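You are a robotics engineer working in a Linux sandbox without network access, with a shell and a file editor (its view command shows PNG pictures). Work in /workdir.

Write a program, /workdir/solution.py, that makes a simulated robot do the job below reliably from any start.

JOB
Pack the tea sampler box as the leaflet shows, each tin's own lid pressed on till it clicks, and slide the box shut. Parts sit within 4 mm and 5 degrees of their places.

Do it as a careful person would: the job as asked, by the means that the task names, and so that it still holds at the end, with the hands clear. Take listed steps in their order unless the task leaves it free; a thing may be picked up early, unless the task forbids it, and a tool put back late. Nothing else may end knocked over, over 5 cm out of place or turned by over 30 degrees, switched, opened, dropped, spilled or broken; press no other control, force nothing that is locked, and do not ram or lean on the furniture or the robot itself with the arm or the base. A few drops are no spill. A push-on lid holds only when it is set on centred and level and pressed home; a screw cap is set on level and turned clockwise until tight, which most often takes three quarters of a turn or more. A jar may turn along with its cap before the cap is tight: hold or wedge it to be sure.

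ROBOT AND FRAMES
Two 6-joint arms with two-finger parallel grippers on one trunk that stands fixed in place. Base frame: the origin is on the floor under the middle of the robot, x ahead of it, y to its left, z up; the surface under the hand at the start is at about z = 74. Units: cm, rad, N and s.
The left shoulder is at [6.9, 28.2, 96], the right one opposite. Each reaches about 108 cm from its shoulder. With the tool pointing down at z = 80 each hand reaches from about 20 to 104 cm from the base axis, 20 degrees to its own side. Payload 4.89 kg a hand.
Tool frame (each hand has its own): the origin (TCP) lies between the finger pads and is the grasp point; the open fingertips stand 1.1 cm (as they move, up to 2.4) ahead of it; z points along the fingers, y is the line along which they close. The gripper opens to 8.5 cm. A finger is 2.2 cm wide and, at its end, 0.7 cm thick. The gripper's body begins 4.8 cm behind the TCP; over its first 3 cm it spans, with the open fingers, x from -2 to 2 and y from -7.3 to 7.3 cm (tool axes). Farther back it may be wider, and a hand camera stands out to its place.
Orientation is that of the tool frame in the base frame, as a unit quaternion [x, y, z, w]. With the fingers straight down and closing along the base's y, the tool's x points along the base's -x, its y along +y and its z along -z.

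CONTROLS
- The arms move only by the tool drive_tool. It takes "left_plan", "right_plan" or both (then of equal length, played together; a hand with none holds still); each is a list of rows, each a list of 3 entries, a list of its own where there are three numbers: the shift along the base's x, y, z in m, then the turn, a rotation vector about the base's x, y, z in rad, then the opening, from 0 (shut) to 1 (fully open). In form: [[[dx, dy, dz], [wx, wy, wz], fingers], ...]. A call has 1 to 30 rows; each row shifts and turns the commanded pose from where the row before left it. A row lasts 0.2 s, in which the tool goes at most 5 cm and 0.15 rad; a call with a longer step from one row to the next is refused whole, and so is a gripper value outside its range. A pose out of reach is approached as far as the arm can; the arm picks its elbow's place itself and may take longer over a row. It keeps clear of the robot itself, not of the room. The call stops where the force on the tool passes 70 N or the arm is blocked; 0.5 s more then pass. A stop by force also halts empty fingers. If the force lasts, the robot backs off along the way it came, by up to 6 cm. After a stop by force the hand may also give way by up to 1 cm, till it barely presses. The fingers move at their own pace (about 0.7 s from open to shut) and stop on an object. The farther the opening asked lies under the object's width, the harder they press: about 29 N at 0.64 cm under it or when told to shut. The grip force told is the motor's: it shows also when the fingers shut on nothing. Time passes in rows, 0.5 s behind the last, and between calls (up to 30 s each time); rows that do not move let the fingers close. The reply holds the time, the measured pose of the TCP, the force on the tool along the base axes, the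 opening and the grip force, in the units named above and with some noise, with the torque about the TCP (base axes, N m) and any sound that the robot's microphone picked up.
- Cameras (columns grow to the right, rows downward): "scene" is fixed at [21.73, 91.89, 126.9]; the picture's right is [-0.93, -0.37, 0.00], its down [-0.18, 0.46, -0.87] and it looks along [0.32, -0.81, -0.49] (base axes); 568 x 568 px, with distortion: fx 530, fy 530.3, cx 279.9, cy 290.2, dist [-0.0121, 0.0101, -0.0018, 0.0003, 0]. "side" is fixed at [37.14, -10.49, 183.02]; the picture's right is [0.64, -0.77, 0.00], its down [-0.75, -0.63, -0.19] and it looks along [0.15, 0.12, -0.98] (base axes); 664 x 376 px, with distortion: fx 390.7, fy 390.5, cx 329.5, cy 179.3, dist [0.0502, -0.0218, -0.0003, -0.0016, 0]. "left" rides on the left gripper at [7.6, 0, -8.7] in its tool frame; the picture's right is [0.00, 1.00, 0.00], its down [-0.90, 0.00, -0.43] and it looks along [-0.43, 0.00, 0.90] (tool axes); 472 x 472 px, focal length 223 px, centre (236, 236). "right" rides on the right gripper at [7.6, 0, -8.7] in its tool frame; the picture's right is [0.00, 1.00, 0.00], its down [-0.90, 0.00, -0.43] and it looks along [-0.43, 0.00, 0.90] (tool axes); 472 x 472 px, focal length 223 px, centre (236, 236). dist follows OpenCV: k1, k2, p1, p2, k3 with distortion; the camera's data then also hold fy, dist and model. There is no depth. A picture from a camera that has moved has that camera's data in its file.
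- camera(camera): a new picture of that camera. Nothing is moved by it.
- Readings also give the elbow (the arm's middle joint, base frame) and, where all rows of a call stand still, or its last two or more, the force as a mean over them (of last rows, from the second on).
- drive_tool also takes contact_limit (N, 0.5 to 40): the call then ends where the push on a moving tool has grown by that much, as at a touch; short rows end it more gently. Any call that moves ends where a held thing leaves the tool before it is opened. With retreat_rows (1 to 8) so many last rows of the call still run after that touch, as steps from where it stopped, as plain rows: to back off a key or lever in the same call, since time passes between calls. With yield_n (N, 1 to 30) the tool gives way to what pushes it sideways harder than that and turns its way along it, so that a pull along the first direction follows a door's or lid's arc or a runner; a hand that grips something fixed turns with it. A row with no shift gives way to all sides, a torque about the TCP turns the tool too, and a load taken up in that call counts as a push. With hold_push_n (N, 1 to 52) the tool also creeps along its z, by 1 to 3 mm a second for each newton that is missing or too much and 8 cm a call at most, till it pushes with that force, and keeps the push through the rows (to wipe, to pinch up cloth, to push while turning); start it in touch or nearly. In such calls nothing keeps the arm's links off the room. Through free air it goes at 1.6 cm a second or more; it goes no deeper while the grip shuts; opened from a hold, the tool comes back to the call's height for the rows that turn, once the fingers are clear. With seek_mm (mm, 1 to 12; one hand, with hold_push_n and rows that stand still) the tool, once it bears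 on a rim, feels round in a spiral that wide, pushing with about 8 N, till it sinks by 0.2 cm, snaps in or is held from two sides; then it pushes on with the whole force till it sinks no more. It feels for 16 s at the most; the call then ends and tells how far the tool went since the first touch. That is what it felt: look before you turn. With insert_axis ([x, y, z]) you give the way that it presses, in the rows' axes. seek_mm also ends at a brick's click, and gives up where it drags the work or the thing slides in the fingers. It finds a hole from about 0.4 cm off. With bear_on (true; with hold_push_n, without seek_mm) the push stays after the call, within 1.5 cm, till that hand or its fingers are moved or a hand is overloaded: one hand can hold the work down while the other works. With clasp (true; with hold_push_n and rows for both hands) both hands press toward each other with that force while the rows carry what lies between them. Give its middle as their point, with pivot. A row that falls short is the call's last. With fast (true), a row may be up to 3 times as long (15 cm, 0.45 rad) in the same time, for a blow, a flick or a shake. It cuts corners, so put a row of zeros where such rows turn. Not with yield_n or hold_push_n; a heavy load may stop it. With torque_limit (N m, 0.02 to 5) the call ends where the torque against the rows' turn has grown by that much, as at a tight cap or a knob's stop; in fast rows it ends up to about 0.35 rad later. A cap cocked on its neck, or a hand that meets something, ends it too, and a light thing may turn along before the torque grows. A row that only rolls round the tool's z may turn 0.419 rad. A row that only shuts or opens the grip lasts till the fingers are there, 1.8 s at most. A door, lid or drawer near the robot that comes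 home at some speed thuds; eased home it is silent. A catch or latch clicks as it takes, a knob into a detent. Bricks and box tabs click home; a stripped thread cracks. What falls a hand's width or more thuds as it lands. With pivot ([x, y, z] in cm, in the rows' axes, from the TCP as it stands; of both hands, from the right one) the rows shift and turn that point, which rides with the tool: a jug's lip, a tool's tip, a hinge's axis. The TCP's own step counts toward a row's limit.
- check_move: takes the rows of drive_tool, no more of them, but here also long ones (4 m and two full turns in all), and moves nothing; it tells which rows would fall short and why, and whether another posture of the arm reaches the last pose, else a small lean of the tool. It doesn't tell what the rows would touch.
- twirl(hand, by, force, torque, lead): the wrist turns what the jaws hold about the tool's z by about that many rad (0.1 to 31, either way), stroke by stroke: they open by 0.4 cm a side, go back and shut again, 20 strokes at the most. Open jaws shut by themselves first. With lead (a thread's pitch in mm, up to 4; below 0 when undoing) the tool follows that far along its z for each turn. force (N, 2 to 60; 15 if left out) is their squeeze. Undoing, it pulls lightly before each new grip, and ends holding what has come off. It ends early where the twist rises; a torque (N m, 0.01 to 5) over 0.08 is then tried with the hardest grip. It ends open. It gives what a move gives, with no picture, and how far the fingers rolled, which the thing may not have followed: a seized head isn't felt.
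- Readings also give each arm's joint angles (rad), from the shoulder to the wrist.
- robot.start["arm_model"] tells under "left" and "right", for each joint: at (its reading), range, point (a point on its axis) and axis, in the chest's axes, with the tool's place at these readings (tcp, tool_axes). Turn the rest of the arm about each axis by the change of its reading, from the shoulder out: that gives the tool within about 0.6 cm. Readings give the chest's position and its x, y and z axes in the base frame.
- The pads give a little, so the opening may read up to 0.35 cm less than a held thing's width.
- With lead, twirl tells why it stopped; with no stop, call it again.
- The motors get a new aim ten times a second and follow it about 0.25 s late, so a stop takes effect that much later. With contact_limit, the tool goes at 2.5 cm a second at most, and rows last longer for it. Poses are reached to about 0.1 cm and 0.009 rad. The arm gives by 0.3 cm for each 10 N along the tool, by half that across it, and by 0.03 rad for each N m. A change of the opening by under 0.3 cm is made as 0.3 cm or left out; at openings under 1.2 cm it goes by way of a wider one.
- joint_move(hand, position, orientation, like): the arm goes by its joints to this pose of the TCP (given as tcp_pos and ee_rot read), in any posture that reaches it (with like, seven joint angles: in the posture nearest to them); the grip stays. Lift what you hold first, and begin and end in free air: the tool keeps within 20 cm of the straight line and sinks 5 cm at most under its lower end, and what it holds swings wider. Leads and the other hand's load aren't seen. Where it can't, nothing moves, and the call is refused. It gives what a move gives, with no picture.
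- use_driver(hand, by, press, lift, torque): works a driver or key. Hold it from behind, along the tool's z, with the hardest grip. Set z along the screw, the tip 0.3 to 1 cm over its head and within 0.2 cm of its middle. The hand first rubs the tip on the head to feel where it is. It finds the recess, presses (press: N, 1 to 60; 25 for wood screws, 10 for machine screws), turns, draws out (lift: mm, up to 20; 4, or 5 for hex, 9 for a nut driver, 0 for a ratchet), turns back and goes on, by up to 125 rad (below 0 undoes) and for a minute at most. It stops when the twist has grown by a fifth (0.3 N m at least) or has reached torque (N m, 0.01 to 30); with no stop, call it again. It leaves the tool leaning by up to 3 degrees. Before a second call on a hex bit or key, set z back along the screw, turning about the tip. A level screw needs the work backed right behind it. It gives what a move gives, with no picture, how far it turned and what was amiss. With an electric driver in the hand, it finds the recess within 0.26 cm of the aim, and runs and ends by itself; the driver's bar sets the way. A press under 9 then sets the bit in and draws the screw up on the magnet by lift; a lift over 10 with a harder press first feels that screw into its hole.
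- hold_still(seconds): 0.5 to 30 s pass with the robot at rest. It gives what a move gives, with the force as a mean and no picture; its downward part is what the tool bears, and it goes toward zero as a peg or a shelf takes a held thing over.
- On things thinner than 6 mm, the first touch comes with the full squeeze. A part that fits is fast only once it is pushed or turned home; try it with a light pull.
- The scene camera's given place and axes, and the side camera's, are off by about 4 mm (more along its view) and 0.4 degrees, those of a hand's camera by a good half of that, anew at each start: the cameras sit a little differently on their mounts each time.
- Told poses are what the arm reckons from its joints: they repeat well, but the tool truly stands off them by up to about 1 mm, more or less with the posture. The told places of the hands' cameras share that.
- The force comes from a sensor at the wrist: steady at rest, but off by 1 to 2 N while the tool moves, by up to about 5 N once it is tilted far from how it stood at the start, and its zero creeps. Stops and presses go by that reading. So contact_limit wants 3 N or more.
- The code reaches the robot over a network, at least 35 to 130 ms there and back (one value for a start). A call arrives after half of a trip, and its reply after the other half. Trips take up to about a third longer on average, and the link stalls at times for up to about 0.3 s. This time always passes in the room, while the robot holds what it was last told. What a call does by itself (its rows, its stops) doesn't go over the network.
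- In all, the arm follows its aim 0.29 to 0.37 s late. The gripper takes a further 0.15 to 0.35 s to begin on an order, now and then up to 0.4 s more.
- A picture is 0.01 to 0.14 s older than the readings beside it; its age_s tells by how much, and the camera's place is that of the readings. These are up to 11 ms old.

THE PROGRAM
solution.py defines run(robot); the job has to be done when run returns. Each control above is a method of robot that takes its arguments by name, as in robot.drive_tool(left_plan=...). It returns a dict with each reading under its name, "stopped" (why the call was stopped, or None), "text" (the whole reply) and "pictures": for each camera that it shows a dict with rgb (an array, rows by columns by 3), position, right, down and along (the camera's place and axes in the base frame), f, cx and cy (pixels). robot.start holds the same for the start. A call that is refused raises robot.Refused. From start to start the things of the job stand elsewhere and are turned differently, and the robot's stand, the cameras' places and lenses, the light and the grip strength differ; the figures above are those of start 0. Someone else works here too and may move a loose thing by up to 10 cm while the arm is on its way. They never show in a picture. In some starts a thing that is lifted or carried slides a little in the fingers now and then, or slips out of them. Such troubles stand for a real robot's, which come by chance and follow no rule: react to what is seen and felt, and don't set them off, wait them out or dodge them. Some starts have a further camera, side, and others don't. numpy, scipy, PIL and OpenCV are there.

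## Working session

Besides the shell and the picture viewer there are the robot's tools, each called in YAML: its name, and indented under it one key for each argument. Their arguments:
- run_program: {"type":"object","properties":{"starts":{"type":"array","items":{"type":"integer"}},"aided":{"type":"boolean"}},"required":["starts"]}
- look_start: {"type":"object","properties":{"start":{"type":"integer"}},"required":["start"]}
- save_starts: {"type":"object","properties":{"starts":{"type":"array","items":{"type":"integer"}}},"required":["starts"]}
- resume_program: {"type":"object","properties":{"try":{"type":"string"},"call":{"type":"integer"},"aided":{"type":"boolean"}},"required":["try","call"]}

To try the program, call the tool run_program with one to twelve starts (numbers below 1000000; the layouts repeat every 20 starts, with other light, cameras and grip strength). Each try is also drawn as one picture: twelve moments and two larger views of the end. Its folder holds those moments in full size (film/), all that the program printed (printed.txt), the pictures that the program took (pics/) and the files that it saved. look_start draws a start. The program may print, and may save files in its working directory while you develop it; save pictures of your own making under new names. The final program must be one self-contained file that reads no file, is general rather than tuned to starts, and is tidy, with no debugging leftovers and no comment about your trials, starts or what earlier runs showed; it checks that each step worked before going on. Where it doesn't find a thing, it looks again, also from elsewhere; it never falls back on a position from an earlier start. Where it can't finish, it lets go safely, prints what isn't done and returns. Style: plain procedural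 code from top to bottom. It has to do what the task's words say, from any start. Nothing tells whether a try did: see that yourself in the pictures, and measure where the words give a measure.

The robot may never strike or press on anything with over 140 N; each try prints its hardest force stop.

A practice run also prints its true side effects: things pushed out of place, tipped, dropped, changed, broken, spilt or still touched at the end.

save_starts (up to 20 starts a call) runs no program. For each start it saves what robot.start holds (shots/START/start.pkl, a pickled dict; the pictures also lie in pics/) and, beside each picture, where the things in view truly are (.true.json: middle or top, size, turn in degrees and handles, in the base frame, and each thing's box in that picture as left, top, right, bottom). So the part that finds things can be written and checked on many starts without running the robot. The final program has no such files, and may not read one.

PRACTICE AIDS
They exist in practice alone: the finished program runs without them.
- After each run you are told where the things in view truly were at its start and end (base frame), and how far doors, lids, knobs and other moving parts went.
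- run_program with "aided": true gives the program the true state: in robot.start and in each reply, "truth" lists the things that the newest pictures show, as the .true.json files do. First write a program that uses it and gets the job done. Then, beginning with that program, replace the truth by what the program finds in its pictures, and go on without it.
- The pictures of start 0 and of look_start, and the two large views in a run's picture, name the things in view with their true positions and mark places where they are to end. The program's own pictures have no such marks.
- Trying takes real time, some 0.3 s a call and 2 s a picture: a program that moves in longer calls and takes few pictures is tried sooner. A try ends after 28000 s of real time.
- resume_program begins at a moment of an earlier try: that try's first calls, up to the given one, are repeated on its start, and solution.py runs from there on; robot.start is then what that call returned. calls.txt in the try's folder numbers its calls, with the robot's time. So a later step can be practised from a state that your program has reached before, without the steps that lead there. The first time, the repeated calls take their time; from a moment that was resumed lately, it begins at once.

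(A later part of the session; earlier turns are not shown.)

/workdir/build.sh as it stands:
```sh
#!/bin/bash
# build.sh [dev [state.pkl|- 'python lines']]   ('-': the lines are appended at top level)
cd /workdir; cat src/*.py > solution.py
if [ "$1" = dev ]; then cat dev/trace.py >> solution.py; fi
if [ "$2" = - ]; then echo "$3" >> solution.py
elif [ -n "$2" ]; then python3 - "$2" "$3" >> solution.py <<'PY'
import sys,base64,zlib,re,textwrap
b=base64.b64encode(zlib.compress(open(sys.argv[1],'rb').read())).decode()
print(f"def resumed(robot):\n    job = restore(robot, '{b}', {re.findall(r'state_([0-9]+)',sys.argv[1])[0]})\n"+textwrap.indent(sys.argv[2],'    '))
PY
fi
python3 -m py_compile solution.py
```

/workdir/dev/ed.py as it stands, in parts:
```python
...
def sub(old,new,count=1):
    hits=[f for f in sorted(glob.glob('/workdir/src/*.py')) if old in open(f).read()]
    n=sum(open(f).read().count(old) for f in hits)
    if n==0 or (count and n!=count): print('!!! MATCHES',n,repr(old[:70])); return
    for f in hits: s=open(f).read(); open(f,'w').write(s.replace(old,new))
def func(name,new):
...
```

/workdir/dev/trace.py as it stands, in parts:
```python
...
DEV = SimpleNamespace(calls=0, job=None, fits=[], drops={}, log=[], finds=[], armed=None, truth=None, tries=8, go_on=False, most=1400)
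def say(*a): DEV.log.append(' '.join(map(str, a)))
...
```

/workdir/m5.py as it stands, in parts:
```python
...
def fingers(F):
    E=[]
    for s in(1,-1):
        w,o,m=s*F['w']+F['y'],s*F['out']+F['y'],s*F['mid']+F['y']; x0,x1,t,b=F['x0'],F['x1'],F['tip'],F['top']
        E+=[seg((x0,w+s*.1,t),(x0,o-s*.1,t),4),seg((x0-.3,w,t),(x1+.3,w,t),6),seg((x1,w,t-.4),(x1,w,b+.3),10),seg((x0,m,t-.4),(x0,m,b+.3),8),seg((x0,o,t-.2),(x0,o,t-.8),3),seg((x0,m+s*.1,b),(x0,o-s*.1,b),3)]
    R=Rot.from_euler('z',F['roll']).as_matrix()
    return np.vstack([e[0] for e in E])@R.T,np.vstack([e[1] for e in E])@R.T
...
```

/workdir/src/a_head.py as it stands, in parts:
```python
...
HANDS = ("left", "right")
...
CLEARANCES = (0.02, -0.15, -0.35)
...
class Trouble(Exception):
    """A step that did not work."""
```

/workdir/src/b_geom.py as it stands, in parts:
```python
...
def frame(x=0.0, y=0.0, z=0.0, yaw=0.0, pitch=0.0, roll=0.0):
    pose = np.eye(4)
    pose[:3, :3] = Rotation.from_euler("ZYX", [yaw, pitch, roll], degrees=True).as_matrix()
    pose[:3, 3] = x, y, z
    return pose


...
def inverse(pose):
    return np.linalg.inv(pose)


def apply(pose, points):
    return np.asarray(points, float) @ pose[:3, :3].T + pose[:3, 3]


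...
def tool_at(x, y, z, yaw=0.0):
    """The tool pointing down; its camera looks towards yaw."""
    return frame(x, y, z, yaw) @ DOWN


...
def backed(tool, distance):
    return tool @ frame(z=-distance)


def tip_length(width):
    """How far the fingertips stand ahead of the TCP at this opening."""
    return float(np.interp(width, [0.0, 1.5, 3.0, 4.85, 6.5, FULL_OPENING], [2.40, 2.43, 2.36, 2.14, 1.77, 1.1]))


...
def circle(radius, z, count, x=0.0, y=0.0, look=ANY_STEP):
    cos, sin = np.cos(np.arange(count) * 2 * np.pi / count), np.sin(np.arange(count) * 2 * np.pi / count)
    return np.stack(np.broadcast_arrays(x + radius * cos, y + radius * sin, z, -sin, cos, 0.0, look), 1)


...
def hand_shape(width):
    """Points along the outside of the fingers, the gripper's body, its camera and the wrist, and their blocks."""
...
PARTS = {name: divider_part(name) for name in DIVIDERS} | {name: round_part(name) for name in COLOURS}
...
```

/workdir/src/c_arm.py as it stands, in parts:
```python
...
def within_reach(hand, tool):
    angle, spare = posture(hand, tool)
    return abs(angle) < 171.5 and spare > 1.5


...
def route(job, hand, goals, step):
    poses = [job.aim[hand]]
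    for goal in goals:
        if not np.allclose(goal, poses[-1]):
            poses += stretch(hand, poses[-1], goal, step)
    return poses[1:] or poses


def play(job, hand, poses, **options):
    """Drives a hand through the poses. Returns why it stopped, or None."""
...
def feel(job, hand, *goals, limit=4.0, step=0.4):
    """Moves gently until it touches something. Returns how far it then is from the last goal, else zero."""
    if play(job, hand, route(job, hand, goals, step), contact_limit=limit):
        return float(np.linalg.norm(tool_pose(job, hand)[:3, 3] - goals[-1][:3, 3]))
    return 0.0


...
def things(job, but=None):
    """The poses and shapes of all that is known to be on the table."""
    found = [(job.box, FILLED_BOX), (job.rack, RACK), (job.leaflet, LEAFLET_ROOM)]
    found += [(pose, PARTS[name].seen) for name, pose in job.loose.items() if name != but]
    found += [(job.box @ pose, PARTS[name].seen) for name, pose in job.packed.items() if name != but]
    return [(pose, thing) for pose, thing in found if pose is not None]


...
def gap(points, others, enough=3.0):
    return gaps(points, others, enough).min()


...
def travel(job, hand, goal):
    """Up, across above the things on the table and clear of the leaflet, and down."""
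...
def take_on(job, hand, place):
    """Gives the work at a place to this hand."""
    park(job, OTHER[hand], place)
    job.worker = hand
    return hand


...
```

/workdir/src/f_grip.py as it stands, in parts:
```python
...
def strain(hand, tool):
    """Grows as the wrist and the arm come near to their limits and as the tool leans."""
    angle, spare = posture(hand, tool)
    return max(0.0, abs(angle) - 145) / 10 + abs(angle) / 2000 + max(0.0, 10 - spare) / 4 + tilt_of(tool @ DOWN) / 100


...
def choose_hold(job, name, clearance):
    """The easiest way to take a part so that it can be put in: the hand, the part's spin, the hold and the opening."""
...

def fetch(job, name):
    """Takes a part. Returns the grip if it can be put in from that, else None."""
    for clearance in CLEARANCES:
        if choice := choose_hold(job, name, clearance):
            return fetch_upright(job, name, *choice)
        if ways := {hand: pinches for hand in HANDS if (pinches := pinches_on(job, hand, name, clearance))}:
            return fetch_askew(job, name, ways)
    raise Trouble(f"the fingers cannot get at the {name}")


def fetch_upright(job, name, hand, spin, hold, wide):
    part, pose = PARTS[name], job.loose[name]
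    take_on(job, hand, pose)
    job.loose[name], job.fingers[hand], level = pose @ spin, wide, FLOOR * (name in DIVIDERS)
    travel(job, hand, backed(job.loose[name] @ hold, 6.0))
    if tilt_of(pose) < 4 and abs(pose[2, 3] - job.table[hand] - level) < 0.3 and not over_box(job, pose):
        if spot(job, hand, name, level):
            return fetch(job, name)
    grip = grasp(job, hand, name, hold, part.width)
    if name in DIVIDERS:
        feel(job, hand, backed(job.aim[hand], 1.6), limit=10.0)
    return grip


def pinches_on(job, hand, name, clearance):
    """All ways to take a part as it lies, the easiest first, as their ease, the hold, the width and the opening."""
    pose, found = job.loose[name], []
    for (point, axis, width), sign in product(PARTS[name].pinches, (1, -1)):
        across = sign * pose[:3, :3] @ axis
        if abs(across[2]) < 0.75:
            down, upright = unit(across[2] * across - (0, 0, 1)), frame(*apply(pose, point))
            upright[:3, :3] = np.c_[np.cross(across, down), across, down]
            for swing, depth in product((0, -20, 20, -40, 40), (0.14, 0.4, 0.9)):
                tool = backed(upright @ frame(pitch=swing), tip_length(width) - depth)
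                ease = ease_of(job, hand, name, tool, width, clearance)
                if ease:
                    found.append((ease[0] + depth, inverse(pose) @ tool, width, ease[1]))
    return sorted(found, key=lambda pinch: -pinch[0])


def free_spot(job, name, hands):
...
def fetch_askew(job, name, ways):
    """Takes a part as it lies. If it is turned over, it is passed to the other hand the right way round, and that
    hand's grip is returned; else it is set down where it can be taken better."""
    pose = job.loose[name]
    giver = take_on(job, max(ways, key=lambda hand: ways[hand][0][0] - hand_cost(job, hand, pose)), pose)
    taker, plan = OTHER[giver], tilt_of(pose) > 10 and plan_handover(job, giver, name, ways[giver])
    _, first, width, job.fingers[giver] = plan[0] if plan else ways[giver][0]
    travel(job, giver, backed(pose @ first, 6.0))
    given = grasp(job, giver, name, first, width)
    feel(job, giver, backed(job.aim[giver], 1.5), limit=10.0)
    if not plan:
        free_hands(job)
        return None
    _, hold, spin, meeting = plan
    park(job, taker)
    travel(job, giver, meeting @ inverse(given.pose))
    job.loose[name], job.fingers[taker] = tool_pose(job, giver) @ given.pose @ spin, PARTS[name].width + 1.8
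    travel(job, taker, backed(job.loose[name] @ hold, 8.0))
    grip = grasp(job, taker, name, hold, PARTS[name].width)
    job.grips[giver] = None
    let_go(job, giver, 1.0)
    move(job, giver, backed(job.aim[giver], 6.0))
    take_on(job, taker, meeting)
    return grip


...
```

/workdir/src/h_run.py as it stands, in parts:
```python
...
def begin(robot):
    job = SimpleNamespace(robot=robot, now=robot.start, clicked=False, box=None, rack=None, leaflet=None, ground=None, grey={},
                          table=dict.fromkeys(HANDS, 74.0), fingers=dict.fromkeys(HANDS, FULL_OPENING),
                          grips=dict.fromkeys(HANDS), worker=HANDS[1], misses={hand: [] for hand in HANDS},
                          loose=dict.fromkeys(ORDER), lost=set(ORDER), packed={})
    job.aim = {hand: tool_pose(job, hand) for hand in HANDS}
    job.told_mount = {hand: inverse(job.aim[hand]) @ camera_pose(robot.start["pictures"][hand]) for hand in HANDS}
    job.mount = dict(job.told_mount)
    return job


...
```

```bash
cd /workdir; cat src/d_vision.py; cat dev/trace.py; cat dev/lg.sh; cat dev/ed.py
```

```text
# ---------------------------------------------------------------- seeing

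def camera_pose(picture):
    axes = np.array([picture["right"], picture["down"], picture["along"]], float).T
    pose = frame(*picture["position"])
    pose[:3, :3] = Rotation.from_matrix(axes).as_matrix()
    return pose


def take(job, hand):
    """A picture from a hand's camera, with the tool's pose and opening at that moment."""
    picture = job.robot.camera(camera=hand)["pictures"][hand]
    return SimpleNamespace(hand=hand, rgb=cv2.GaussianBlur(np.asarray(picture["rgb"], np.float32), (0, 0), 0.7),
                           tool=camera_pose(picture) @ inverse(job.told_mount[hand]), width=opening(job, hand),
                           f=picture["f"], centre=np.array([picture["cx"], picture["cy"]]) - 0.5)


def eye(job, view):
    return view.tool @ job.mount[view.hand]


def pixels(view, points):
    """Where points in the camera's frame show."""
    return view.centre + view.f * points[..., :2] / np.maximum(points[..., 2:], 0.1)


def sample(image, at):
    at = np.asarray(at, np.float32)
    return cv2.remap(image, at[..., 0], at[..., 1], cv2.INTER_CUBIC, borderMode=cv2.BORDER_REPLICATE)


def hidden(origin, points, blocks):
    """Which points the blocks hide from an eye at origin."""
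    rays = origin - points
    rays[np.abs(rays) < 1e-9] = 1e-9
    low = (blocks[None, :, 0::2] + 0.04 - points[:, None]) / rays[:, None]
    high = (blocks[None, :, 1::2] - 0.04 - points[:, None]) / rays[:, None]
    enter, leave = np.minimum(low, high).max(2), np.maximum(low, high).min(2)
    return ((leave > enter) & (leave > 0) & (enter < 1)).any(1)


def in_sight(job, view, points, covers=()):
    """Which points (base frame) the picture shows. Covers are the poses and shapes of things that may be in the way."""
    camera = eye(job, view)
    at = pixels(view, apply(inverse(camera), points))
    seen = (at.min(1) > 5) & (at.max(1) < len(view.rgb) - 6)
    for pose, blocks in [(view.tool, gripper_blocks(view.width))] + [(pose, thing.blocks) for pose, thing in covers]:
        seen &= ~hidden(apply(inverse(pose), camera[:3, 3]), apply(inverse(pose), points), blocks)
    return seen


def edges_in_sight(job, view, thing, pose, covers=()):
    points = thing.edges[:, :3]
    seen = in_sight(job, view, apply(pose, points), [(pose, thing), *covers])
    if thing.outline:
        beyond = 2 * points - apply(inverse(pose), eye(job, view)[:3, 3])
        seen &= ~hidden(beyond, points, thing.blocks) | (thing.edges[:, 6] != ANY_STEP)
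    return thing.edges[seen]


def find_edges(view, to_camera, edges, reach):
    """Looks across each edge for its step in colour or its thin line. Returns the pixel, the normal and a weight."""
    at = pixels(view, apply(to_camera, edges[:, :3]))
    along = unit(pixels(view, apply(to_camera, edges[:, :3] + 0.02 * edges[:, 3:6])) - at)
    normal = along[:, ::-1] * [1, -1]
    offsets = np.arange(-reach - 2, reach + 2.01, 0.25)
    across = at[:, None] + offsets[None, :, None] * normal[:, None]
    profile = sum(sample(view.rgb, across + k * along[:, None]) for k in (-1.2, 0, 1.2)) / 3
    change, offsets = profile[:, 8:-4] - profile[:, 4:-8], offsets[7:-7]
    steps = np.linalg.norm(change, axis=2) * ((change.sum(2) <= 0) | (edges[:, 6:] != DARK_ON_LEFT))
    lines = np.sqrt(np.maximum(((profile[:, 6:-6] - profile[:, :-12]) * (profile[:, 6:-6] - profile[:, 12:])).sum(2), 0))
    slope = np.where(edges[:, 6:] == THIN_LINE, 2 * lines, steps)
    before, middle, after = slope[:, :-2], slope[:, 1:-1], slope[:, 2:]
    score = np.where((middle > before) & (middle >= after), middle * np.exp(-0.85 * (offsets / reach) ** 2), 0)
    best = np.arange(len(at)), score.argmax(1)
    vertex = (before[best] - after[best]) / (2 * (before[best] - 2 * middle[best] + after[best]) - 1e-6)
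    found = at + (offsets[best[1]] + 0.25 * np.clip(vertex, -0.5, 0.5))[:, None] * normal
    return found, normal, np.where(score[best] > 2.5, np.minimum(1.0, middle[best] / 14), 0) ** 2


def align(terms, layout, spread, reaches, guess=0.0):
    """Finds the unknowns that lay edges onto pictures. Terms are pairs of a view and edges; layout(unknowns) gives
    each term's transform into its camera. Returns the unknowns and, for each term, which edges are confirmed."""
    spread = np.array(spread, float)
    x = np.zeros(len(spread)) + guess
    for reach in reaches:
        found = [find_edges(view, to_camera, edges, reach)
                 for (view, edges), to_camera in zip(terms, layout(x * spread))]
        strength = np.concatenate([weights for _, _, weights in found])

        def misses(trial):
            return np.concatenate([((pixels(view, apply(to_camera, edges[:, :3])) - at) * normal).sum(1) for
                                   (view, edges), to_camera, (at, normal, _) in zip(terms, layout(trial * spread), found)])

        slopes = np.stack([(misses(x + step) - misses(x)) / 0.01 for step in 0.01 * np.eye(len(x))], 1)
        for _ in range(5):
            miss = misses(x)
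            weighted = slopes.T * strength / (1 + (miss / (0.28 * reach)) ** 2)
            x = x - np.linalg.solve(weighted @ slopes + 0.5 * np.eye(len(x)), weighted @ miss + 0.5 * x)
    confirmed = (np.abs(misses(x)) < 0.8) & (strength > 0.1)
    return x * spread, np.split(confirmed, np.cumsum([len(edges) for _, edges in terms])[:-1])


def fit(job, views, thing, pose, spread, reaches=(4, 2.5, 1.5), covers=()):
    """Refines a thing's pose. Spread tells how far each shift and turn (rad), in its own frame, may be off.
    Returns the pose and the share of its edges that the pictures confirm."""
    terms = [(view, edges_in_sight(job, view, thing, pose, covers)) for view in views]
    terms = [(view, edges) for view, edges in terms if len(edges) >= 6]
    if not terms:
        return pose, 0.0
    to_cameras = [inverse(eye(job, view)) @ pose for view, _ in terms]
    step, confirmed = align(terms, lambda x: [to_camera @ nudge(x) for to_camera in to_cameras], spread, reaches)
    return pose @ nudge(step), float(np.concatenate(confirmed).mean())


def fit_widely(job, views, thing, pose, spread, offsets, covers=()):
    """The best of several fits that begin at these offsets from the pose; the pose itself is given a head start."""
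    trials = [fit(job, views, thing, pose @ offset, spread, (5, 3, 1.5), covers) for offset in [np.eye(4), *offsets]]
    return max(trials, key=lambda trial: trial[1] + 0.08 * (trial is trials[0]))


def viewpoint(point, height, yaw, ahead=9.0):
    """The tool pose whose camera, that high above the point, sees it so many degrees ahead of straight down."""
    return tool_at(*point[:2], point[2] + height - 8.7, yaw) @ frame(x=height * np.tan(np.radians(ahead)) - 7.6)


def look(job, hand, tool):
    """Takes a picture from this pose, or from as near to it as the arm reaches."""
    towards_ease = unit(np.array([50, SIDE[hand] * 30, tool[2, 3]]) - tool[:3, 3])
    tools = [frame(*(distance * towards_ease)) @ tool for distance in range(30)]
    attempt(job, travel, hand, next((tool for tool in tools if posture(hand, tool)[1] > 3.0), tool))
    rest(job, hand)
    return take(job, hand)


def calibrate_on_fingers(job, hand, views):
    """Works out how the camera sits on its hand from the open fingers."""
    terms, mount = [(view, OPEN_PADS) for view in views], job.told_mount[hand]
    trials = [align(terms, lambda x: [inverse(mount @ nudge(x))] * len(terms), MOUNT_SPREAD, (5, 3.5, 2.5, 1.5),
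                    [a, b, 0, 0, 0, 0]) for a in (0, -1, 1) for b in (0, -1, 1)]
    job.mount[hand] = mount @ nudge(max(trials, key=lambda trial: np.mean(trial[1]))[0])


def calibrate_on_box(job, hand, views):
    """Refines that with several sights of the empty box. Returns the share of its edges that are confirmed."""
    mount, box = job.mount[hand], job.box
    terms = [(view, OPEN_PADS) for view in views] * 2
    terms += [(view, edges_in_sight(job, view, EMPTY_BOX, box)) for view in views]

    def layout(x):
        to_camera = inverse(mount @ nudge(x[:6]))
        placed = box @ nudge([*x[6:9], 0, 0, x[9]])
        return [to_camera] * 2 * len(views) + [to_camera @ inverse(view.tool) @ placed for view in views]

    x, confirmed = align(terms, layout, MOUNT_SPREAD + [1.0, 1.0, 1.0, 0.05], (4, 2.5, 1.5, 1.5))
    job.mount[hand], job.box = mount @ nudge(x[:6]), box @ nudge([*x[6:9], 0, 0, x[9]])
    job.table[hand] = job.box[2, 3]
    return float(np.concatenate(confirmed[-len(views):]).mean())




# ================= development tracing (not part of the final program)
import pickle, sys, time, base64, zlib, traceback
np.set_printoptions(precision=2, suppress=True, linewidth=200)
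DEV = SimpleNamespace(calls=0, job=None, fits=[], drops={}, log=[], finds=[], armed=None, truth=None, tries=8, go_on=False, most=1400)
def say(*a): DEV.log.append(' '.join(map(str, a)))
class Counting:
    def __init__(s, r): s.r = r; s.start = r.start; s.Refused = r.Refused
    def __getattr__(s, k):
        f = getattr(s.r, k)
        def g(**kw):
            DEV.calls += 1; j = DEV.job
            if DEV.calls > DEV.most: raise KeyboardInterrupt('too many calls')
            h = 'left' if 'left_plan' in kw or kw.get('hand') == 'left' else 'right'
            cut = None
            if k == 'drive_tool' and DEV.armed and j.grips[h] and 'contact_limit' not in kw and len(kw[h + '_plan']) > 5:
                rows = kw[h + '_plan']; cut = max(1, min(len(rows) - 1, int(DEV.armed * len(rows)) - 2)); DEV.armed = None
                j.fingers[h] = j.grips[h].width + 0.7
                rows = (rows + [[[0, 0, 0], [0, 0, 0], 0]] * 3)[:min(30, cut + 4)]
                kw[h + '_plan'] = rows[:cut] + [[a, b, j.fingers[h] / FULL_OPENING] for a, b, _ in rows[cut:]]
            out = f(**kw)
            if k == 'camera': DEV.truth = out.get('truth')
            if cut: out['stopped'] = 'TEST DROP: the held thing left the tool'
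            if k != 'camera':
                lim = kw.get('contact_limit')
                if lim or out['stopped'] or out.get('heard'):
                    p = np.array(out[h + '_tcp_pos']); q = apply(inverse(j.box), p) if j and j.box is not None else p
                    say(f"  #{DEV.calls} {h[0]} lim {lim} box{q} F{np.array(out[h + '_ft_force'])} w{out[h + '_gripper_width']} {(out['stopped'] or '').replace('the force on the tool changed by as much as was asked', 'TOUCH').replace('stopped in ', '').split('; the commanded')[0][:200]} {out.get('heard') or ''}")
            return out
        return g
_begin = begin
def begin(robot):
    if hasattr(DEV, 'chance'):
        rng = np.random.default_rng(int(np.asarray(robot.start['pictures']['left']['rgb']).sum()))
        DEV.drops = {n: [float(rng.uniform(*DEV.span))] for n in ORDER if rng.uniform() < DEV.chance.get(PARTS[n].kind, 0)}
    DEV.job = _begin(Counting(robot)); return DEV.job
_take = take
def take(job, hand):
    v = _take(job, hand); v.call = DEV.calls; v.truth = DEV.truth
    if v.truth: true_places(v.truth)
    return v
DEV.told = {}
def true_places(truth):
    b = next((t for t in truth if t['name'] == 'sampler box'), None)
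    if b is None: return
    B = inverse(frame(*b['centre'][:2], 74, b['yaw'])); out = []
    for t in truth:
        p = apply(B, t['centre']); n = t['name']
        if n == 'sampler box' or abs(p[0]) > 12 or abs(p[1]) > 7 or p[2] > 6.5: continue
        if n[:-4] in CELLS: g = CELLS[n[:-4]]
        elif n == 'long divider': g = (LONG_SEAT, 0)
        elif n == 'short divider': g = (min(SHORT_SEATS, key=lambda s: abs(s - p[0])), 0); n += str(g[0])
        elif n == 'caddy scoop': g = (9.2, 0)
        elif n == 'sliding lid': g = (.2, 0)
        else: continue
        d = np.r_[p[:2] - g, p[2]]
        if n not in DEV.told or np.abs(DEV.told[n] - d).max() > 0.12:
            DEV.told[n] = d; out.append(f"{n} ({d[0]:.2f} {d[1]:.2f} z{d[2]:.1f} t{t['tilt']}" + (f" y{wrap(t['yaw'] - b['yaw']):.0f})" if n[:-4] not in CELLS else ")"))
        DEV.last = getattr(DEV, 'last', {}); DEV.last[n] = (d, t['tilt'])
    if out: say(f"  #{DEV.calls} TRUE", '; '.join(out))
def _name(th):
    return next((k for k, v in globals().items() if v is th), 'other')
def _logged(fn):
    def g(job, views, thing, pose, *a, **k):
        p, s = fn(job, views, thing, pose, *a, **k); who = sys._getframe(1).f_code.co_name
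        if who not in ('fit_widely', 'best_fit', 'weigh', '<listcomp>') and not (who == 'look_over' and fn is _fit):
            d = twist(pose, p); d[3:] *= 57.3
            for v in views: DEV.fits.append((v.call, v.hand, _name(thing), pose, p, s, v.width, job.mount[v.hand], job.told_mount[v.hand]))
            say(f"  #{views[-1].call} {who} {_name(thing)} {s:.2f} {d}")
        return p, s
    return g
_fit = fit; fit = _logged(fit); fit_widely = _logged(fit_widely)
def _state(job): return {k: v for k, v in vars(job).items() if k not in ('robot', 'now')}
def _traced(name):
    f = globals()[name]
    def g(job, *a, **k):
        words = [x for x in a if isinstance(x, (str, int, float))]
        if name in STEPS_SAVED:
            pickle.dump(_state(job), open(f'state_{DEV.calls}.pkl', 'wb')); say(f"#{DEV.calls} t={job.now['clock']:.0f} {name} {words}")
        if name == 'find_askew':
            pickle.dump((_state(job), [SimpleNamespace(**{**vars(v), 'rgb': np.uint8(np.round(v.rgb))}) for v in a[0]], a[1], a[2]), open(f'find_{DEV.calls}.pkl', 'wb'))
        if name == 'put_in' and DEV.drops.get(a[0].name): DEV.armed = DEV.drops[a[0].name].pop(0)
        t = time.time()
        try: out = f(job, *a, **k)
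        except (TypeError, ValueError, KeyError, AttributeError, IndexError, NameError) as e:
            if not hasattr(e, 'told'): print(traceback.format_exc()[-400:]); e.told = 1
            raise
        except Trouble as e:
            if name == 'pack' and DEV.go_on: print('SKIPPED', a[0], e); job.loose.pop(a[0], 0); job.packed[a[0]] = PARTS[a[0]].seats[0]; return
            if not hasattr(e, 'told'): say(f"  #{DEV.calls} TROUBLE in {name}: {e}"); e.told = 1
            raise
        if name == 'find_askew': say(f"  #{DEV.calls} found {time.time() - t:.0f}s", None if out[1] is None else f"{out[0]:.2f} base{apply(out[1], PARTS[a[1]].middle)} box{apply(inverse(job.box) @ out[1], PARTS[a[1]].middle)} tilt {tilt_of(out[1]):.0f} yaw {yaw_of(out[1]):.0f}")
        if name == 'pinches_on': say(f"  pinches {len(out)} {time.time() - t:.0f}s", out and f"best {out[0][0]:.2f} w{out[0][2]}")
        if name == 'plan_handover': say(f"  handover {time.time() - t:.0f}s", out and f"ease {out[0][0]:.2f} w{out[0][2]} pinch at {out[0][1][:3, 3]} z {out[0][1][:3, 2]} meet {out[3][:3, 3]}")
        if name == 'set_fingers' and job.fingers[a[0]] < out - 0.15: say(f"  #{DEV.calls} {a[0][0]} fingers {a[1]:.2f} -> {out} grip {job.now[a[0] + '_grip_force']}")
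        if name == 'set_fingers' and np.linalg.norm(job.now[a[0] + '_ft_force']) > 3: say(f"  #{DEV.calls} {a[0][0]} opened {a[1]:.2f} -> {out} F{np.array(job.now[a[0] + '_ft_force'])}")
        if name == 'survey': say('  box', job.box[:3, 3], round(yaw_of(job.box), 1), 'lost', job.lost)
        if name == 'tint' and sys._getframe(1).f_code.co_name == 'check_kind': n = job.grips[a[0][0].hand].name; say('  kind', n, {k[:4]: round(float(mismatch(k, *out)), 2) for k in COLOURS if k[-3:] == n[-3:]}, round(float(out[1]), 2))
        if name == 'turn_for_lid' and out: say('  turn', out)
        return out
    globals()[name] = g
STEPS_SAVED = ['survey', 'pack', 'relocate', 'make_room_for_lid', 'fetch_askew', 'insert_lid']
for _k in STEPS_SAVED + ['set_fingers', 'find_askew', 'put_in', 'fetch', 'press_cap', 'pinches_on', 'plan_handover', 'turn_for_lid', 'free_hands', 'tint']: _traced(_k)
INSERTS['lid'] = insert_lid
_run = run
def run(robot):
    try:
        (resumed if 'resumed' in globals() else _run)(robot)
    except BaseException:
        e = traceback.format_exc(); print(e[-40:] if 'too many calls' in e else e[-330:])
    pickle.dump(_state(DEV.job), open(f'state_{DEV.calls}.pkl', 'wb')); pickle.dump(DEV.fits, open('fits.pkl', 'wb')); open('log.txt', 'w').write('\n'.join(DEV.log) + '\n')
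    print('calls', DEV.calls, 'clock', DEV.job.now['clock'])
    if hasattr(DEV, 'last'): print('off:', ' '.join(f"{n[:3]}{n[-3:]} {np.hypot(*d[:2]):.2f}" for n, (d, t) in DEV.last.items() if np.hypot(*d[:2]) > 0.25 or t > 2))
def restore(robot, blob, calls):
    job = SimpleNamespace(robot=Counting(robot), now=robot.start, **pickle.loads(zlib.decompress(base64.b64decode(blob))))
    DEV.job = job; DEV.calls = calls; return job
#!/bin/bash
# lg.sh run from to : log lines by call number
awk -v a=$2 -v b=$3 '{ if (match($0,/#[0-9]+/)) n=substr($0,RSTART+1,RLENGTH-1)+0; if (n>=a && n<=b) print substr($0,1,170) }' /workdir/runs/$1*/log.txt
import glob,sys
def sub(old,new,count=1):
    hits=[f for f in sorted(glob.glob('/workdir/src/*.py')) if old in open(f).read()]
    n=sum(open(f).read().count(old) for f in hits)
    if n==0 or (count and n!=count): print('!!! MATCHES',n,repr(old[:70])); return
    for f in hits: s=open(f).read(); open(f,'w').write(s.replace(old,new))
def func(name,new):
    import re
    for f in sorted(glob.glob('/workdir/src/*.py')):
        s=open(f).read(); m=re.search(r'^def '+name+r'\(.*?(?=^\S|\Z)',s,re.S|re.M)
        if m:
            m=re.search(r'^def '+name+r'\(.*?\n(?=\n\n|\Z)',s,re.S|re.M)
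            open(f,'w').write(s[:m.start()]+(new.strip('\n')+'\n' if new else '')+s[m.end()+(0 if new else 2):]); return
    print('!!! NO FUNC',name)
```

```bash
cd /workdir; dev/lg.sh 025_start86 60 135 | head -70; sed -n 110,122p runs/025_start86/calls.txt | cut -c1-400; ls runs/025_start86 | head -30
```

```text
  #60 r fingers -0.40 -> 0.4 grip 29.1
  #61 r lim 10.0 box[ 31.13 -10.83   6.7 ] F[-0.1  0.1 -0.2] w0.4  
  #62 r lim None box[-1.86  0.01 12.08] F[-0.5 -0.3  0. ] w1.08 TEST DROP: the held thing left the tool thud
  #62 TROUBLE in put_in: the long divider slipped out of the fingers
#62 t=99 relocate ['long divider']
#62 t=99 survey []
  #66 TRUE long divider (1.45 -3.00 z0.8 t90 y2)
  box [77.13  4.75 73.99] -91.2 lost {'long divider'}
  #113 refind_box FILLED_BOX 0.92 [ 0.01  0.05  0.    0.    0.   -0.05]
  #113 found 19s 0.71 base[74.18  4.95 74.86] box[-0.15 -3.01  0.87] tilt 90 yaw -89
  pinches 0 0s []
  pinches 0 0s []
  pinches 0 0s []
  pinches 0 0s []
  pinches 49 1s best 0.17 w3.6
  pinches 45 1s best 0.14 w3.6
#113 t=166 fetch_askew ['long divider']
  handover 1s ease -0.27 w3.6 pinch at [-4.62 -1.77  1.8 ] z [ 0.34  0.94 -0.  ] meet [ 49.82 -14.73  83.33]
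  #119 TROUBLE in fetch_askew: the left hand cannot reach its goal
#119 t=189 relocate ['long divider']
#119 t=189 survey []
  box [77.13  4.74 73.99] -91.2 lost {'long divider'}
110 163.4 s camera
111 165.6 s drive_tool
112 166.4 s drive_tool
113 166.5 s camera
114 184.9 s drive_tool
115 185.8 s drive_tool
116 186.7 s drive_tool
117 187.6 s drive_tool
118 188.5 s drive_tool
119 189.4 s drive_tool
120 192.9 s drive_tool
121 193.8 s drive_tool
122 194.8 s drive_tool
calls.txt
film
film.png
find_113.pkl
find_171.pkl
find_229.pkl
find_287.pkl
find_345.pkl
find_403.pkl
find_461.pkl
find_521.pkl
find_579.pkl
find_637.pkl
find_695.pkl
fits.pkl
log.txt
pics
printed.txt
solution.py
state_0.pkl
state_113.pkl
state_119.pkl
state_171.pkl
state_177.pkl
state_229.pkl
state_235.pkl
state_287.pkl
state_293.pkl
state_345.pkl
state_351.pkl
```

```bash
cd /workdir; dev/lg.sh 025_start88 100 330 | head -90
```

```text
  #135 refind_box FILLED_BOX 0.92 [-0.02 -0.05  0.    0.    0.    0.02]
  #135 found 16s 0.60 base[ 54.59 -24.47  74.22] box[-15.1    2.74   0.2 ] tilt 90 yaw 171
  pinches 0 0s []
  pinches 0 0s []
  pinches 0 0s []
  pinches 0 0s []
  pinches 2 0s best -0.30 w3.6
  pinches 2 0s best -0.29 w3.6
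#135 t=198 fetch_askew ['first short divider']
  handover 0s None
  #137 r lim 6.0 box[-15.31   4.07   7.46] F[-0.8  0.4 -0.2] w4.63 row 4 (right hand): TOUCH 
  #138 TROUBLE in fetch_askew: the fingers missed the first short divider
#138 t=218 relocate ['first short divider']
#138 t=218 survey []
  box [ 61.82 -10.88  74.  ] 72.0 lost {'first short divider'}
  #188 refind_box FILLED_BOX 0.91 [-0.04 -0.04  0.    0.    0.   -0.04]
  #188 found 8s 0.81 base[ 54.59 -24.48  74.22] box[-15.13   2.71   0.2 ] tilt 90 yaw 171
  pinches 0 0s []
  pinches 0 0s []
  pinches 0 0s []
  pinches 0 0s []
  pinches 4 0s best -0.30 w3.6
  pinches 4 0s best -1.79 w3.6
#188 t=282 fetch_askew ['first short divider']
  handover 0s ease -1.79 w3.6 pinch at [2.9  2.15 1.8 ] z [ 0. -1. -0.] meet [48.   16.73 83.35]
  #190 r lim 6.0 box[-15.53   5.23   7.42] F[-0.3  0.4 -0.2] w5.12 row 4 (right hand): TOUCH 
  #191 TROUBLE in fetch_askew: the fingers missed the first short divider
#191 t=298 relocate ['first short divider']
#191 t=298 survey []
  box [ 61.81 -10.86  74.  ] 71.9 lost {'first short divider'}
  #241 refind_box FILLED_BOX 0.93 [-0.04 -0.05  0.    0.    0.   -0.09]
  #241 found 12s 0.79 base[ 54.58 -24.49  74.2 ] box[-15.17   2.67   0.18] tilt 90 yaw -9
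  pinches 0 0s []
  pinches 0 0s []
  pinches 0 0s []
  pinches 0 0s []
  pinches 4 0s best -0.29 w3.6
  pinches 4 0s best -3.28 w3.6
#241 t=360 fetch_askew ['first short divider']
  handover 0s ease -0.36 w3.6 pinch at [-2.9  -2.15  1.8 ] z [-0.  1.  0.] meet [47.82 19.27 83.37]
  #244 l lim 6.0 box[-15.51   5.55   4.42] F[-0.9 -0.2  4.9] w4.15  
  #247 l lim 5.0 box[-15.61   5.51   4.32] F[0.  0.  1.4] w4.15 row 3 (left hand): TOUCH 
  #248 TROUBLE in fetch_askew: the fingers missed the first short divider
#248 t=388 relocate ['first short divider']
#248 t=388 survey []
  box [ 61.82 -10.87  74.  ] 71.9 lost {'first short divider'}
  #298 refind_box FILLED_BOX 0.90 [-0.02 -0.03  0.    0.    0.   -0.03]
  #298 found 9s 0.80 base[ 54.59 -24.48  74.23] box[-15.16   2.68   0.2 ] tilt 90 yaw -9
  pinches 0 0s []
  pinches 0 0s []
  pinches 0 0s []
  pinches 0 0s []
  pinches 4 0s best -0.79 w3.6
  pinches 4 0s best -3.28 w3.6
#298 t=453 fetch_askew ['first short divider']
  handover 0s ease -1.85 w3.6 pinch at [-2.9  -2.15  1.8 ] z [-0.  1. -0.] meet [47.82 19.27 83.37]
  #301 l lim 6.0 box[-15.55   5.31   4.4 ] F[ 0.2 -0.3  3.6] w4.15  
  #306 l lim 5.0 box[-15.66   5.58   4.32] F[ 0.1 -0.5  2.7] w4.15 row 3 (left hand): TOUCH 
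  #307 TROUBLE in fetch_askew: the fingers missed the first short divider
#307 t=482 relocate ['first short divider']
#307 t=482 survey []
  box [ 61.81 -10.85  74.  ] 71.9 lost {'first short divider'}
```

```bash
cd /workdir; ./build.sh dev runs/025_start86/state_113.pkl '
name="long divider"
ways={h:pinches_on(job,h,name,-0.35) for h in HANDS}
plan=plan_handover(job,"left",name,ways["left"])
goal=backed(job.loose[name]@plan[0][1],6.0)
print(goal, posture("left",goal), job.aim["left"], posture("left",job.aim["left"]))
job.fingers["left"]=plan[0][3]
try: travel(job,"left",goal)
except Trouble as e: print(e)
print(job.now["text"][:900]); print(tool_pose(job,"left"))
for c in (0.02,-0.15,-0.25,-0.35): print(c,[len(pinches_on(job,h,name,c)) for h in HANDS])
'
```

```text
(no output)
```

resume_program:
  try: "025_start86"
  call: 113
  aided: true

```text
start 86: the program ran to its end; ended at 175 s after 6 calls; force stops 0; side effects: sampler box is still touched; picture: runs/026_start86/film.png
truly, at the start (base frame, cm): sampler box middle [77.2, 4.7, 77.1], turned -91.0 degrees; long divider middle [65.8, -26.3, 76.4], turned -89.0 degrees; short divider middle [53.8, -26.4, 76.4], turned -89.0 degrees; short divider middle [57.8, -26.3, 76.4], turned -89.0 degrees; short divider middle [61.8, -26.3, 76.4], turned -89.0 degrees; rooibos tin middle [93.3, 48.7, 75.9], turned -110.0 degrees; mint tin middle [76.4, 32.7, 75.9], turned -173.0 degrees; hibiscus tin middle [49.4, 26.9, 75.9], turned -83.0 degrees; blue pea tin middle [67.7, 54.6, 75.9], turned 50.0 degrees; fennel tin middle [83.7, 38.0, 75.9], turned 20.0 degrees; cacao tin middle [60.8, 27.9, 75.9], turned 170.0 degrees; caddy scoop middle [77.0, -17.8, 74.9], turned -19.0 degrees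; sliding lid middle [55.3, 0.7, 74.9], turned 80.0 degrees; rooibos lid middle [51.4, 35.3, 74.6], turned -106.0 degrees; mint lid middle [66.9, 41.9, 74.6], turned -151.0 degrees; hibiscus lid middle [58.5, 49.2, 74.6], turned 99.0 degrees
truly, at the end (base frame, cm): sampler box middle [77.2, 4.7, 77.1], turned -91.0 degrees; long divider middle [74.2, 5.0, 74.8], turned -89.0 degrees; short divider middle [53.8, -26.4, 76.4], turned -89.0 degrees; short divider middle [57.8, -26.3, 76.4], turned -89.0 degrees; short divider middle [61.8, -26.3, 76.4], turned -89.0 degrees; rooibos tin middle [93.3, 48.7, 75.9], turned -110.0 degrees; mint tin middle [76.4, 32.7, 75.9], turned -173.0 degrees; hibiscus tin middle [49.4, 26.9, 75.9], turned -83.0 degrees; blue pea tin middle [67.7, 54.6, 75.9], turned 50.0 degrees; fennel tin middle [83.7, 38.0, 75.9], turned 20.0 degrees; cacao tin middle [60.8, 27.9, 75.9], turned 170.0 degrees; caddy scoop middle [77.0, -17.8, 74.9], turned -19.0 degrees; sliding lid middle [55.3, 0.7, 74.9], turned 80.0 degrees; rooibos lid middle [51.4, 35.3, 74.6], turned -106.0 degrees; mint lid middle [66.9, 41.9, 74.6], turned -151.0 degrees; hibiscus lid middle [58.5, 49.2, 74.6], turned 99.0 degrees
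[[ 0.01 -1.    0.   74.09]
 [-0.94 -0.01 -0.34 11.62]
 [ 0.34 -0.   -0.94 82.28]
 [ 0.    0.    0.    1.  ]] (np.float64(98.40752277338765), np.float64(20.875877075165576)) [[ 0.68 -0.73 -0.   80.14]
 [-0.73 -0.68  0.    3.38]
 [-0.    0.   -1.   86.29]
 [ 0.    0.    0.    1.  ]] (np.float64(151.48656697273353), np.float64(7.7476724058430335))
the left hand cannot reach its goal
clock: 174.8
left_tcp_pos: [74.09, 11.47, 82.54]
left_ee_rot: [0.701, -0.691, 0.123, 0.126]
left_ft_force: [-3.5, -6.2, 19.4]
left_mean force: [-3.55, -6.27, 19.28]
left_torque: [-0.3, 0.45, 0.13]
left_gripper_width: 4.32
left_grip_force: 4.6
left_joint angles: [0.126, 0.735, 0.0, 1.456, 2.236, 1.218, 1.719]
left_elbow: [34.19, 37.7, 127.51]
right_tcp_pos: [36.03, -47.93, 106.08]
right_ee_rot: [0.001, 1.0, -0.003, 0.002]
right_ft_force: [0.1, 0.1, 0.2]
right_mean force: [-0.23, 0.33, 0.16]
right_torque: [-0.04, -0.01, 0.0]
right_gripper_width: 8.52
right_grip_force: 0.0
right_joint angles: [-0.644, -0.534, 0.0, 2.166, 1.635, 1.574, -0.641]
right_elbow: [-10.91, -28.52, 132.6]
left joints allow a turn about the tool's z of: [4.712, -1.222]
chest position: [-0.05, -0.01, 96.01]
chest axes: [[1.0, 0.0, 0.0006], [0.0, 1.0, 0.0002], [-0.0006, -0.0002, 1.0]]
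[[ 0.01 -1.   -0.   74.09]
 [-0.94 -0.01 -0.35 11.47]
 [ 0.35  0.01 -0.94 82.54]
 [ 0.    0.    0.    1.  ]]
0.02 [0, 0]
-0.15 [0, 0]
-0.25 [0, 0]
-0.35 [49, 45]
calls 119 clock 174.8
```

```bash
cd /workdir; cat > e.py <<'EOF'
exec(open('dev/ed.py').read())
func('fetch', '''
def fetch(job, name):
    """Takes a part. Returns the grip if it can be put in from that, else None."""
    for clearance in CLEARANCES:
        if choice := choose_hold(job, name, clearance):
            return fetch_upright(job, name, *choice)
        ways = {hand: pinches for hand in HANDS if (pinches := pinches_on(job, hand, name, clearance))}
        ease = max((pinches[0][0] for pinches in ways.values()), default=-9.0)
        if ease < 0 and clearance == CLEARANCES[0] and (plan := plan_drag(job, name, ease + 0.5)):
            return drag(job, name, *plan)
        if ways:
            return fetch_askew(job, name, ways)
    raise Trouble(f"the fingers cannot get at the {name}")


def plan_drag(job, name, least):
    """How to drag a part to where it can be taken with more than this ease: the hand, the tool's pose and the shift."""
    pose, others, hand_points = job.loose[name], things(job, name), hand_shape(0.0).edges[:, :3]
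    hand, points = "left" if pose[1, 3] > 0 else "right", apply(pose, PARTS[name].whole.edges[:, :3])
    tools = [tool_at(*apply(pose, PARTS[name].middle)[:2], points[:, 2].max() + tip_length(0), yaw) for yaw in range(0, 360, 30)]
    points, plans = points + (0, 0, 0.25), []
    for direction in circle(1, 0, 12)[:, :3] if job.drags.count(name) < 3 else ():
        rooms = [gap(points + distance * direction, others) for distance in np.arange(0, 5, 0.25)]
        free = 0.25 * np.argmax(np.r_[rooms, -9] < min(rooms[0], 0.0) - 0.05) - 0.25
        for shift in (frame(*(share * free * direction)) for share in (0.5, 0.9) if free > 0.4):
            job.loose[name] = shift @ pose
            for ease, *_ in pinches_on(job, hand, name, CLEARANCES[0])[:1]:
                for tool in tools:
                    room = min(gap(apply(end, hand_points), others, 0.5) for end in (tool, shift @ tool))
                    if ease > least and room > 0.05 and within_reach(hand, tool):
                        plans.append((ease + room - strain(hand, tool), hand, tool, shift))
    job.loose[name] = pose
    return max(plans, key=itemgetter(0))[1:] if plans else None


def drag(job, name, hand, tool, shift):
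    """Presses on a part with the shut fingers and drags it along."""
    job.fingers[take_on(job, hand, tool)] = 0.0
    job.drags.append(name)
    travel(job, hand, backed(tool, 6.0))
    if feel(job, hand, backed(tool, -3.0)):
        play(job, hand, [backed(job.aim[hand], -0.2)])
        feel(job, hand, shift @ job.aim[hand], limit=15.0, step=0.25)
        job.loose[name] = shift @ job.loose[name]
    play(job, hand, route(job, hand, [backed(job.aim[hand], 6.0)], 1.5))
    job.lost.add(name)
''')
sub("travel(job, giver, backed(pose @ first, 6.0))","travel(job, giver, backed(pose @ first, 8.0))")
sub("misses={hand: [] for hand in HANDS},","misses={hand: [] for hand in HANDS}, drags=[],")
EOF
python3 e.py
python3 - <<'EOF'
import re
p='/workdir/dev/trace.py'; s=open(p).read()
s=s.replace("'plan_handover', 'turn_for_lid'","'plan_handover', 'plan_drag', 'turn_for_lid'")
s=s.replace("        if name == 'pinches_on': say(","        if name == 'plan_drag': say(f\"  drag {time.time() - t:.0f}s\", out and f\"{out[0]} at box{apply(inverse(job.box), out[1][:3, 3])} by box{job.box[:3, :3].T @ out[2][:3, 3]}\")\n        if name == 'pinches_on' and out and sys._getframe(1).f_code.co_name != 'plan_drag': say(")
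s=s.replace("    DEV.job = job; DEV.calls = calls; return job","    job.drags = getattr(job, 'drags', [])\n    DEV.job = job; DEV.calls = calls; return job")
open(p,'w').write(s)
EOF
./build.sh dev runs/025_start86/state_113.pkl 'pack(job,"long divider")'
```

```text
(no output)
```

resume_program:
  try: "025_start86"
  call: 113
  aided: true

```text
start 86: the program ran to its end; ended at 1152 s after 606 calls; force stops 0; side effects: sampler box is still touched; picture: runs/027_start86/film.png
truly, at the start (base frame, cm): sampler box middle [77.2, 4.7, 77.1], turned -91.0 degrees; long divider middle [65.8, -26.3, 76.4], turned -89.0 degrees; short divider middle [53.8, -26.4, 76.4], turned -89.0 degrees; short divider middle [57.8, -26.3, 76.4], turned -89.0 degrees; short divider middle [61.8, -26.3, 76.4], turned -89.0 degrees; rooibos tin middle [93.3, 48.7, 75.9], turned -110.0 degrees; mint tin middle [76.4, 32.7, 75.9], turned -173.0 degrees; hibiscus tin middle [49.4, 26.9, 75.9], turned -83.0 degrees; blue pea tin middle [67.7, 54.6, 75.9], turned 50.0 degrees; fennel tin middle [83.7, 38.0, 75.9], turned 20.0 degrees; cacao tin middle [60.8, 27.9, 75.9], turned 170.0 degrees; caddy scoop middle [77.0, -17.8, 74.9], turned -19.0 degrees; sliding lid middle [55.3, 0.7, 74.9], turned 80.0 degrees; rooibos lid middle [51.4, 35.3, 74.6], turned -106.0 degrees; mint lid middle [66.9, 41.9, 74.6], turned -151.0 degrees; hibiscus lid middle [58.5, 49.2, 74.6], turned 99.0 degrees
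truly, at the end (base frame, cm): sampler box middle [76.1, 4.6, 77.1], turned -96.0 degrees; long divider middle [73.0, 5.1, 74.8], turned -94.0 degrees; short divider middle [53.8, -26.4, 76.4], turned -89.0 degrees; short divider middle [57.8, -26.3, 76.4], turned -89.0 degrees; short divider middle [61.8, -26.3, 76.4], turned -89.0 degrees; rooibos tin middle [93.3, 48.7, 75.9], turned -110.0 degrees; mint tin middle [76.4, 32.7, 75.9], turned -173.0 degrees; hibiscus tin middle [49.4, 26.9, 75.9], turned -83.0 degrees; blue pea tin middle [67.7, 54.6, 75.9], turned 50.0 degrees; fennel tin middle [83.7, 38.0, 75.9], turned 20.0 degrees; cacao tin middle [60.8, 27.9, 75.9], turned 170.0 degrees; caddy scoop middle [77.0, -17.8, 74.9], turned -19.0 degrees; sliding lid middle [55.3, 0.7, 74.9], turned 80.0 degrees; rooibos lid middle [51.4, 35.3, 74.6], turned -106.0 degrees; mint lid middle [66.9, 41.9, 74.6], turned -151.0 degrees; hibiscus lid middle [58.5, 49.2, 74.6], turned 99.0 degrees
Trying again: the fingers missed the long divider.
Trying again: the fingers missed the long divider.
Trying again: the fingers missed the long divider.
Trying again: the fingers missed the long divider.
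Trying again: the fingers missed the long divider.
Trying again: the fingers missed the long divider.
Trying again: the fingers missed the long divider.
Trying again: the fingers missed the long divider.
Trying again: the fingers missed the long divider.
"solution.py", line 1870, in resumed
    pack(job,"long divider")
    ~~~~^^^^^^^^^^^^^^^^^^^^
  File "solution.py", line 1833, in g
    try: out = f(job, *a, **k)
               ~^^^^^^^^^^^^^^
  File "solution.py", line 1709, in pack
    raise Trouble(f"cannot pack the {name}")
<run_path>.Trouble: cannot pack the long divider

calls 719 clock 1151.7
off: londer 3.49
```

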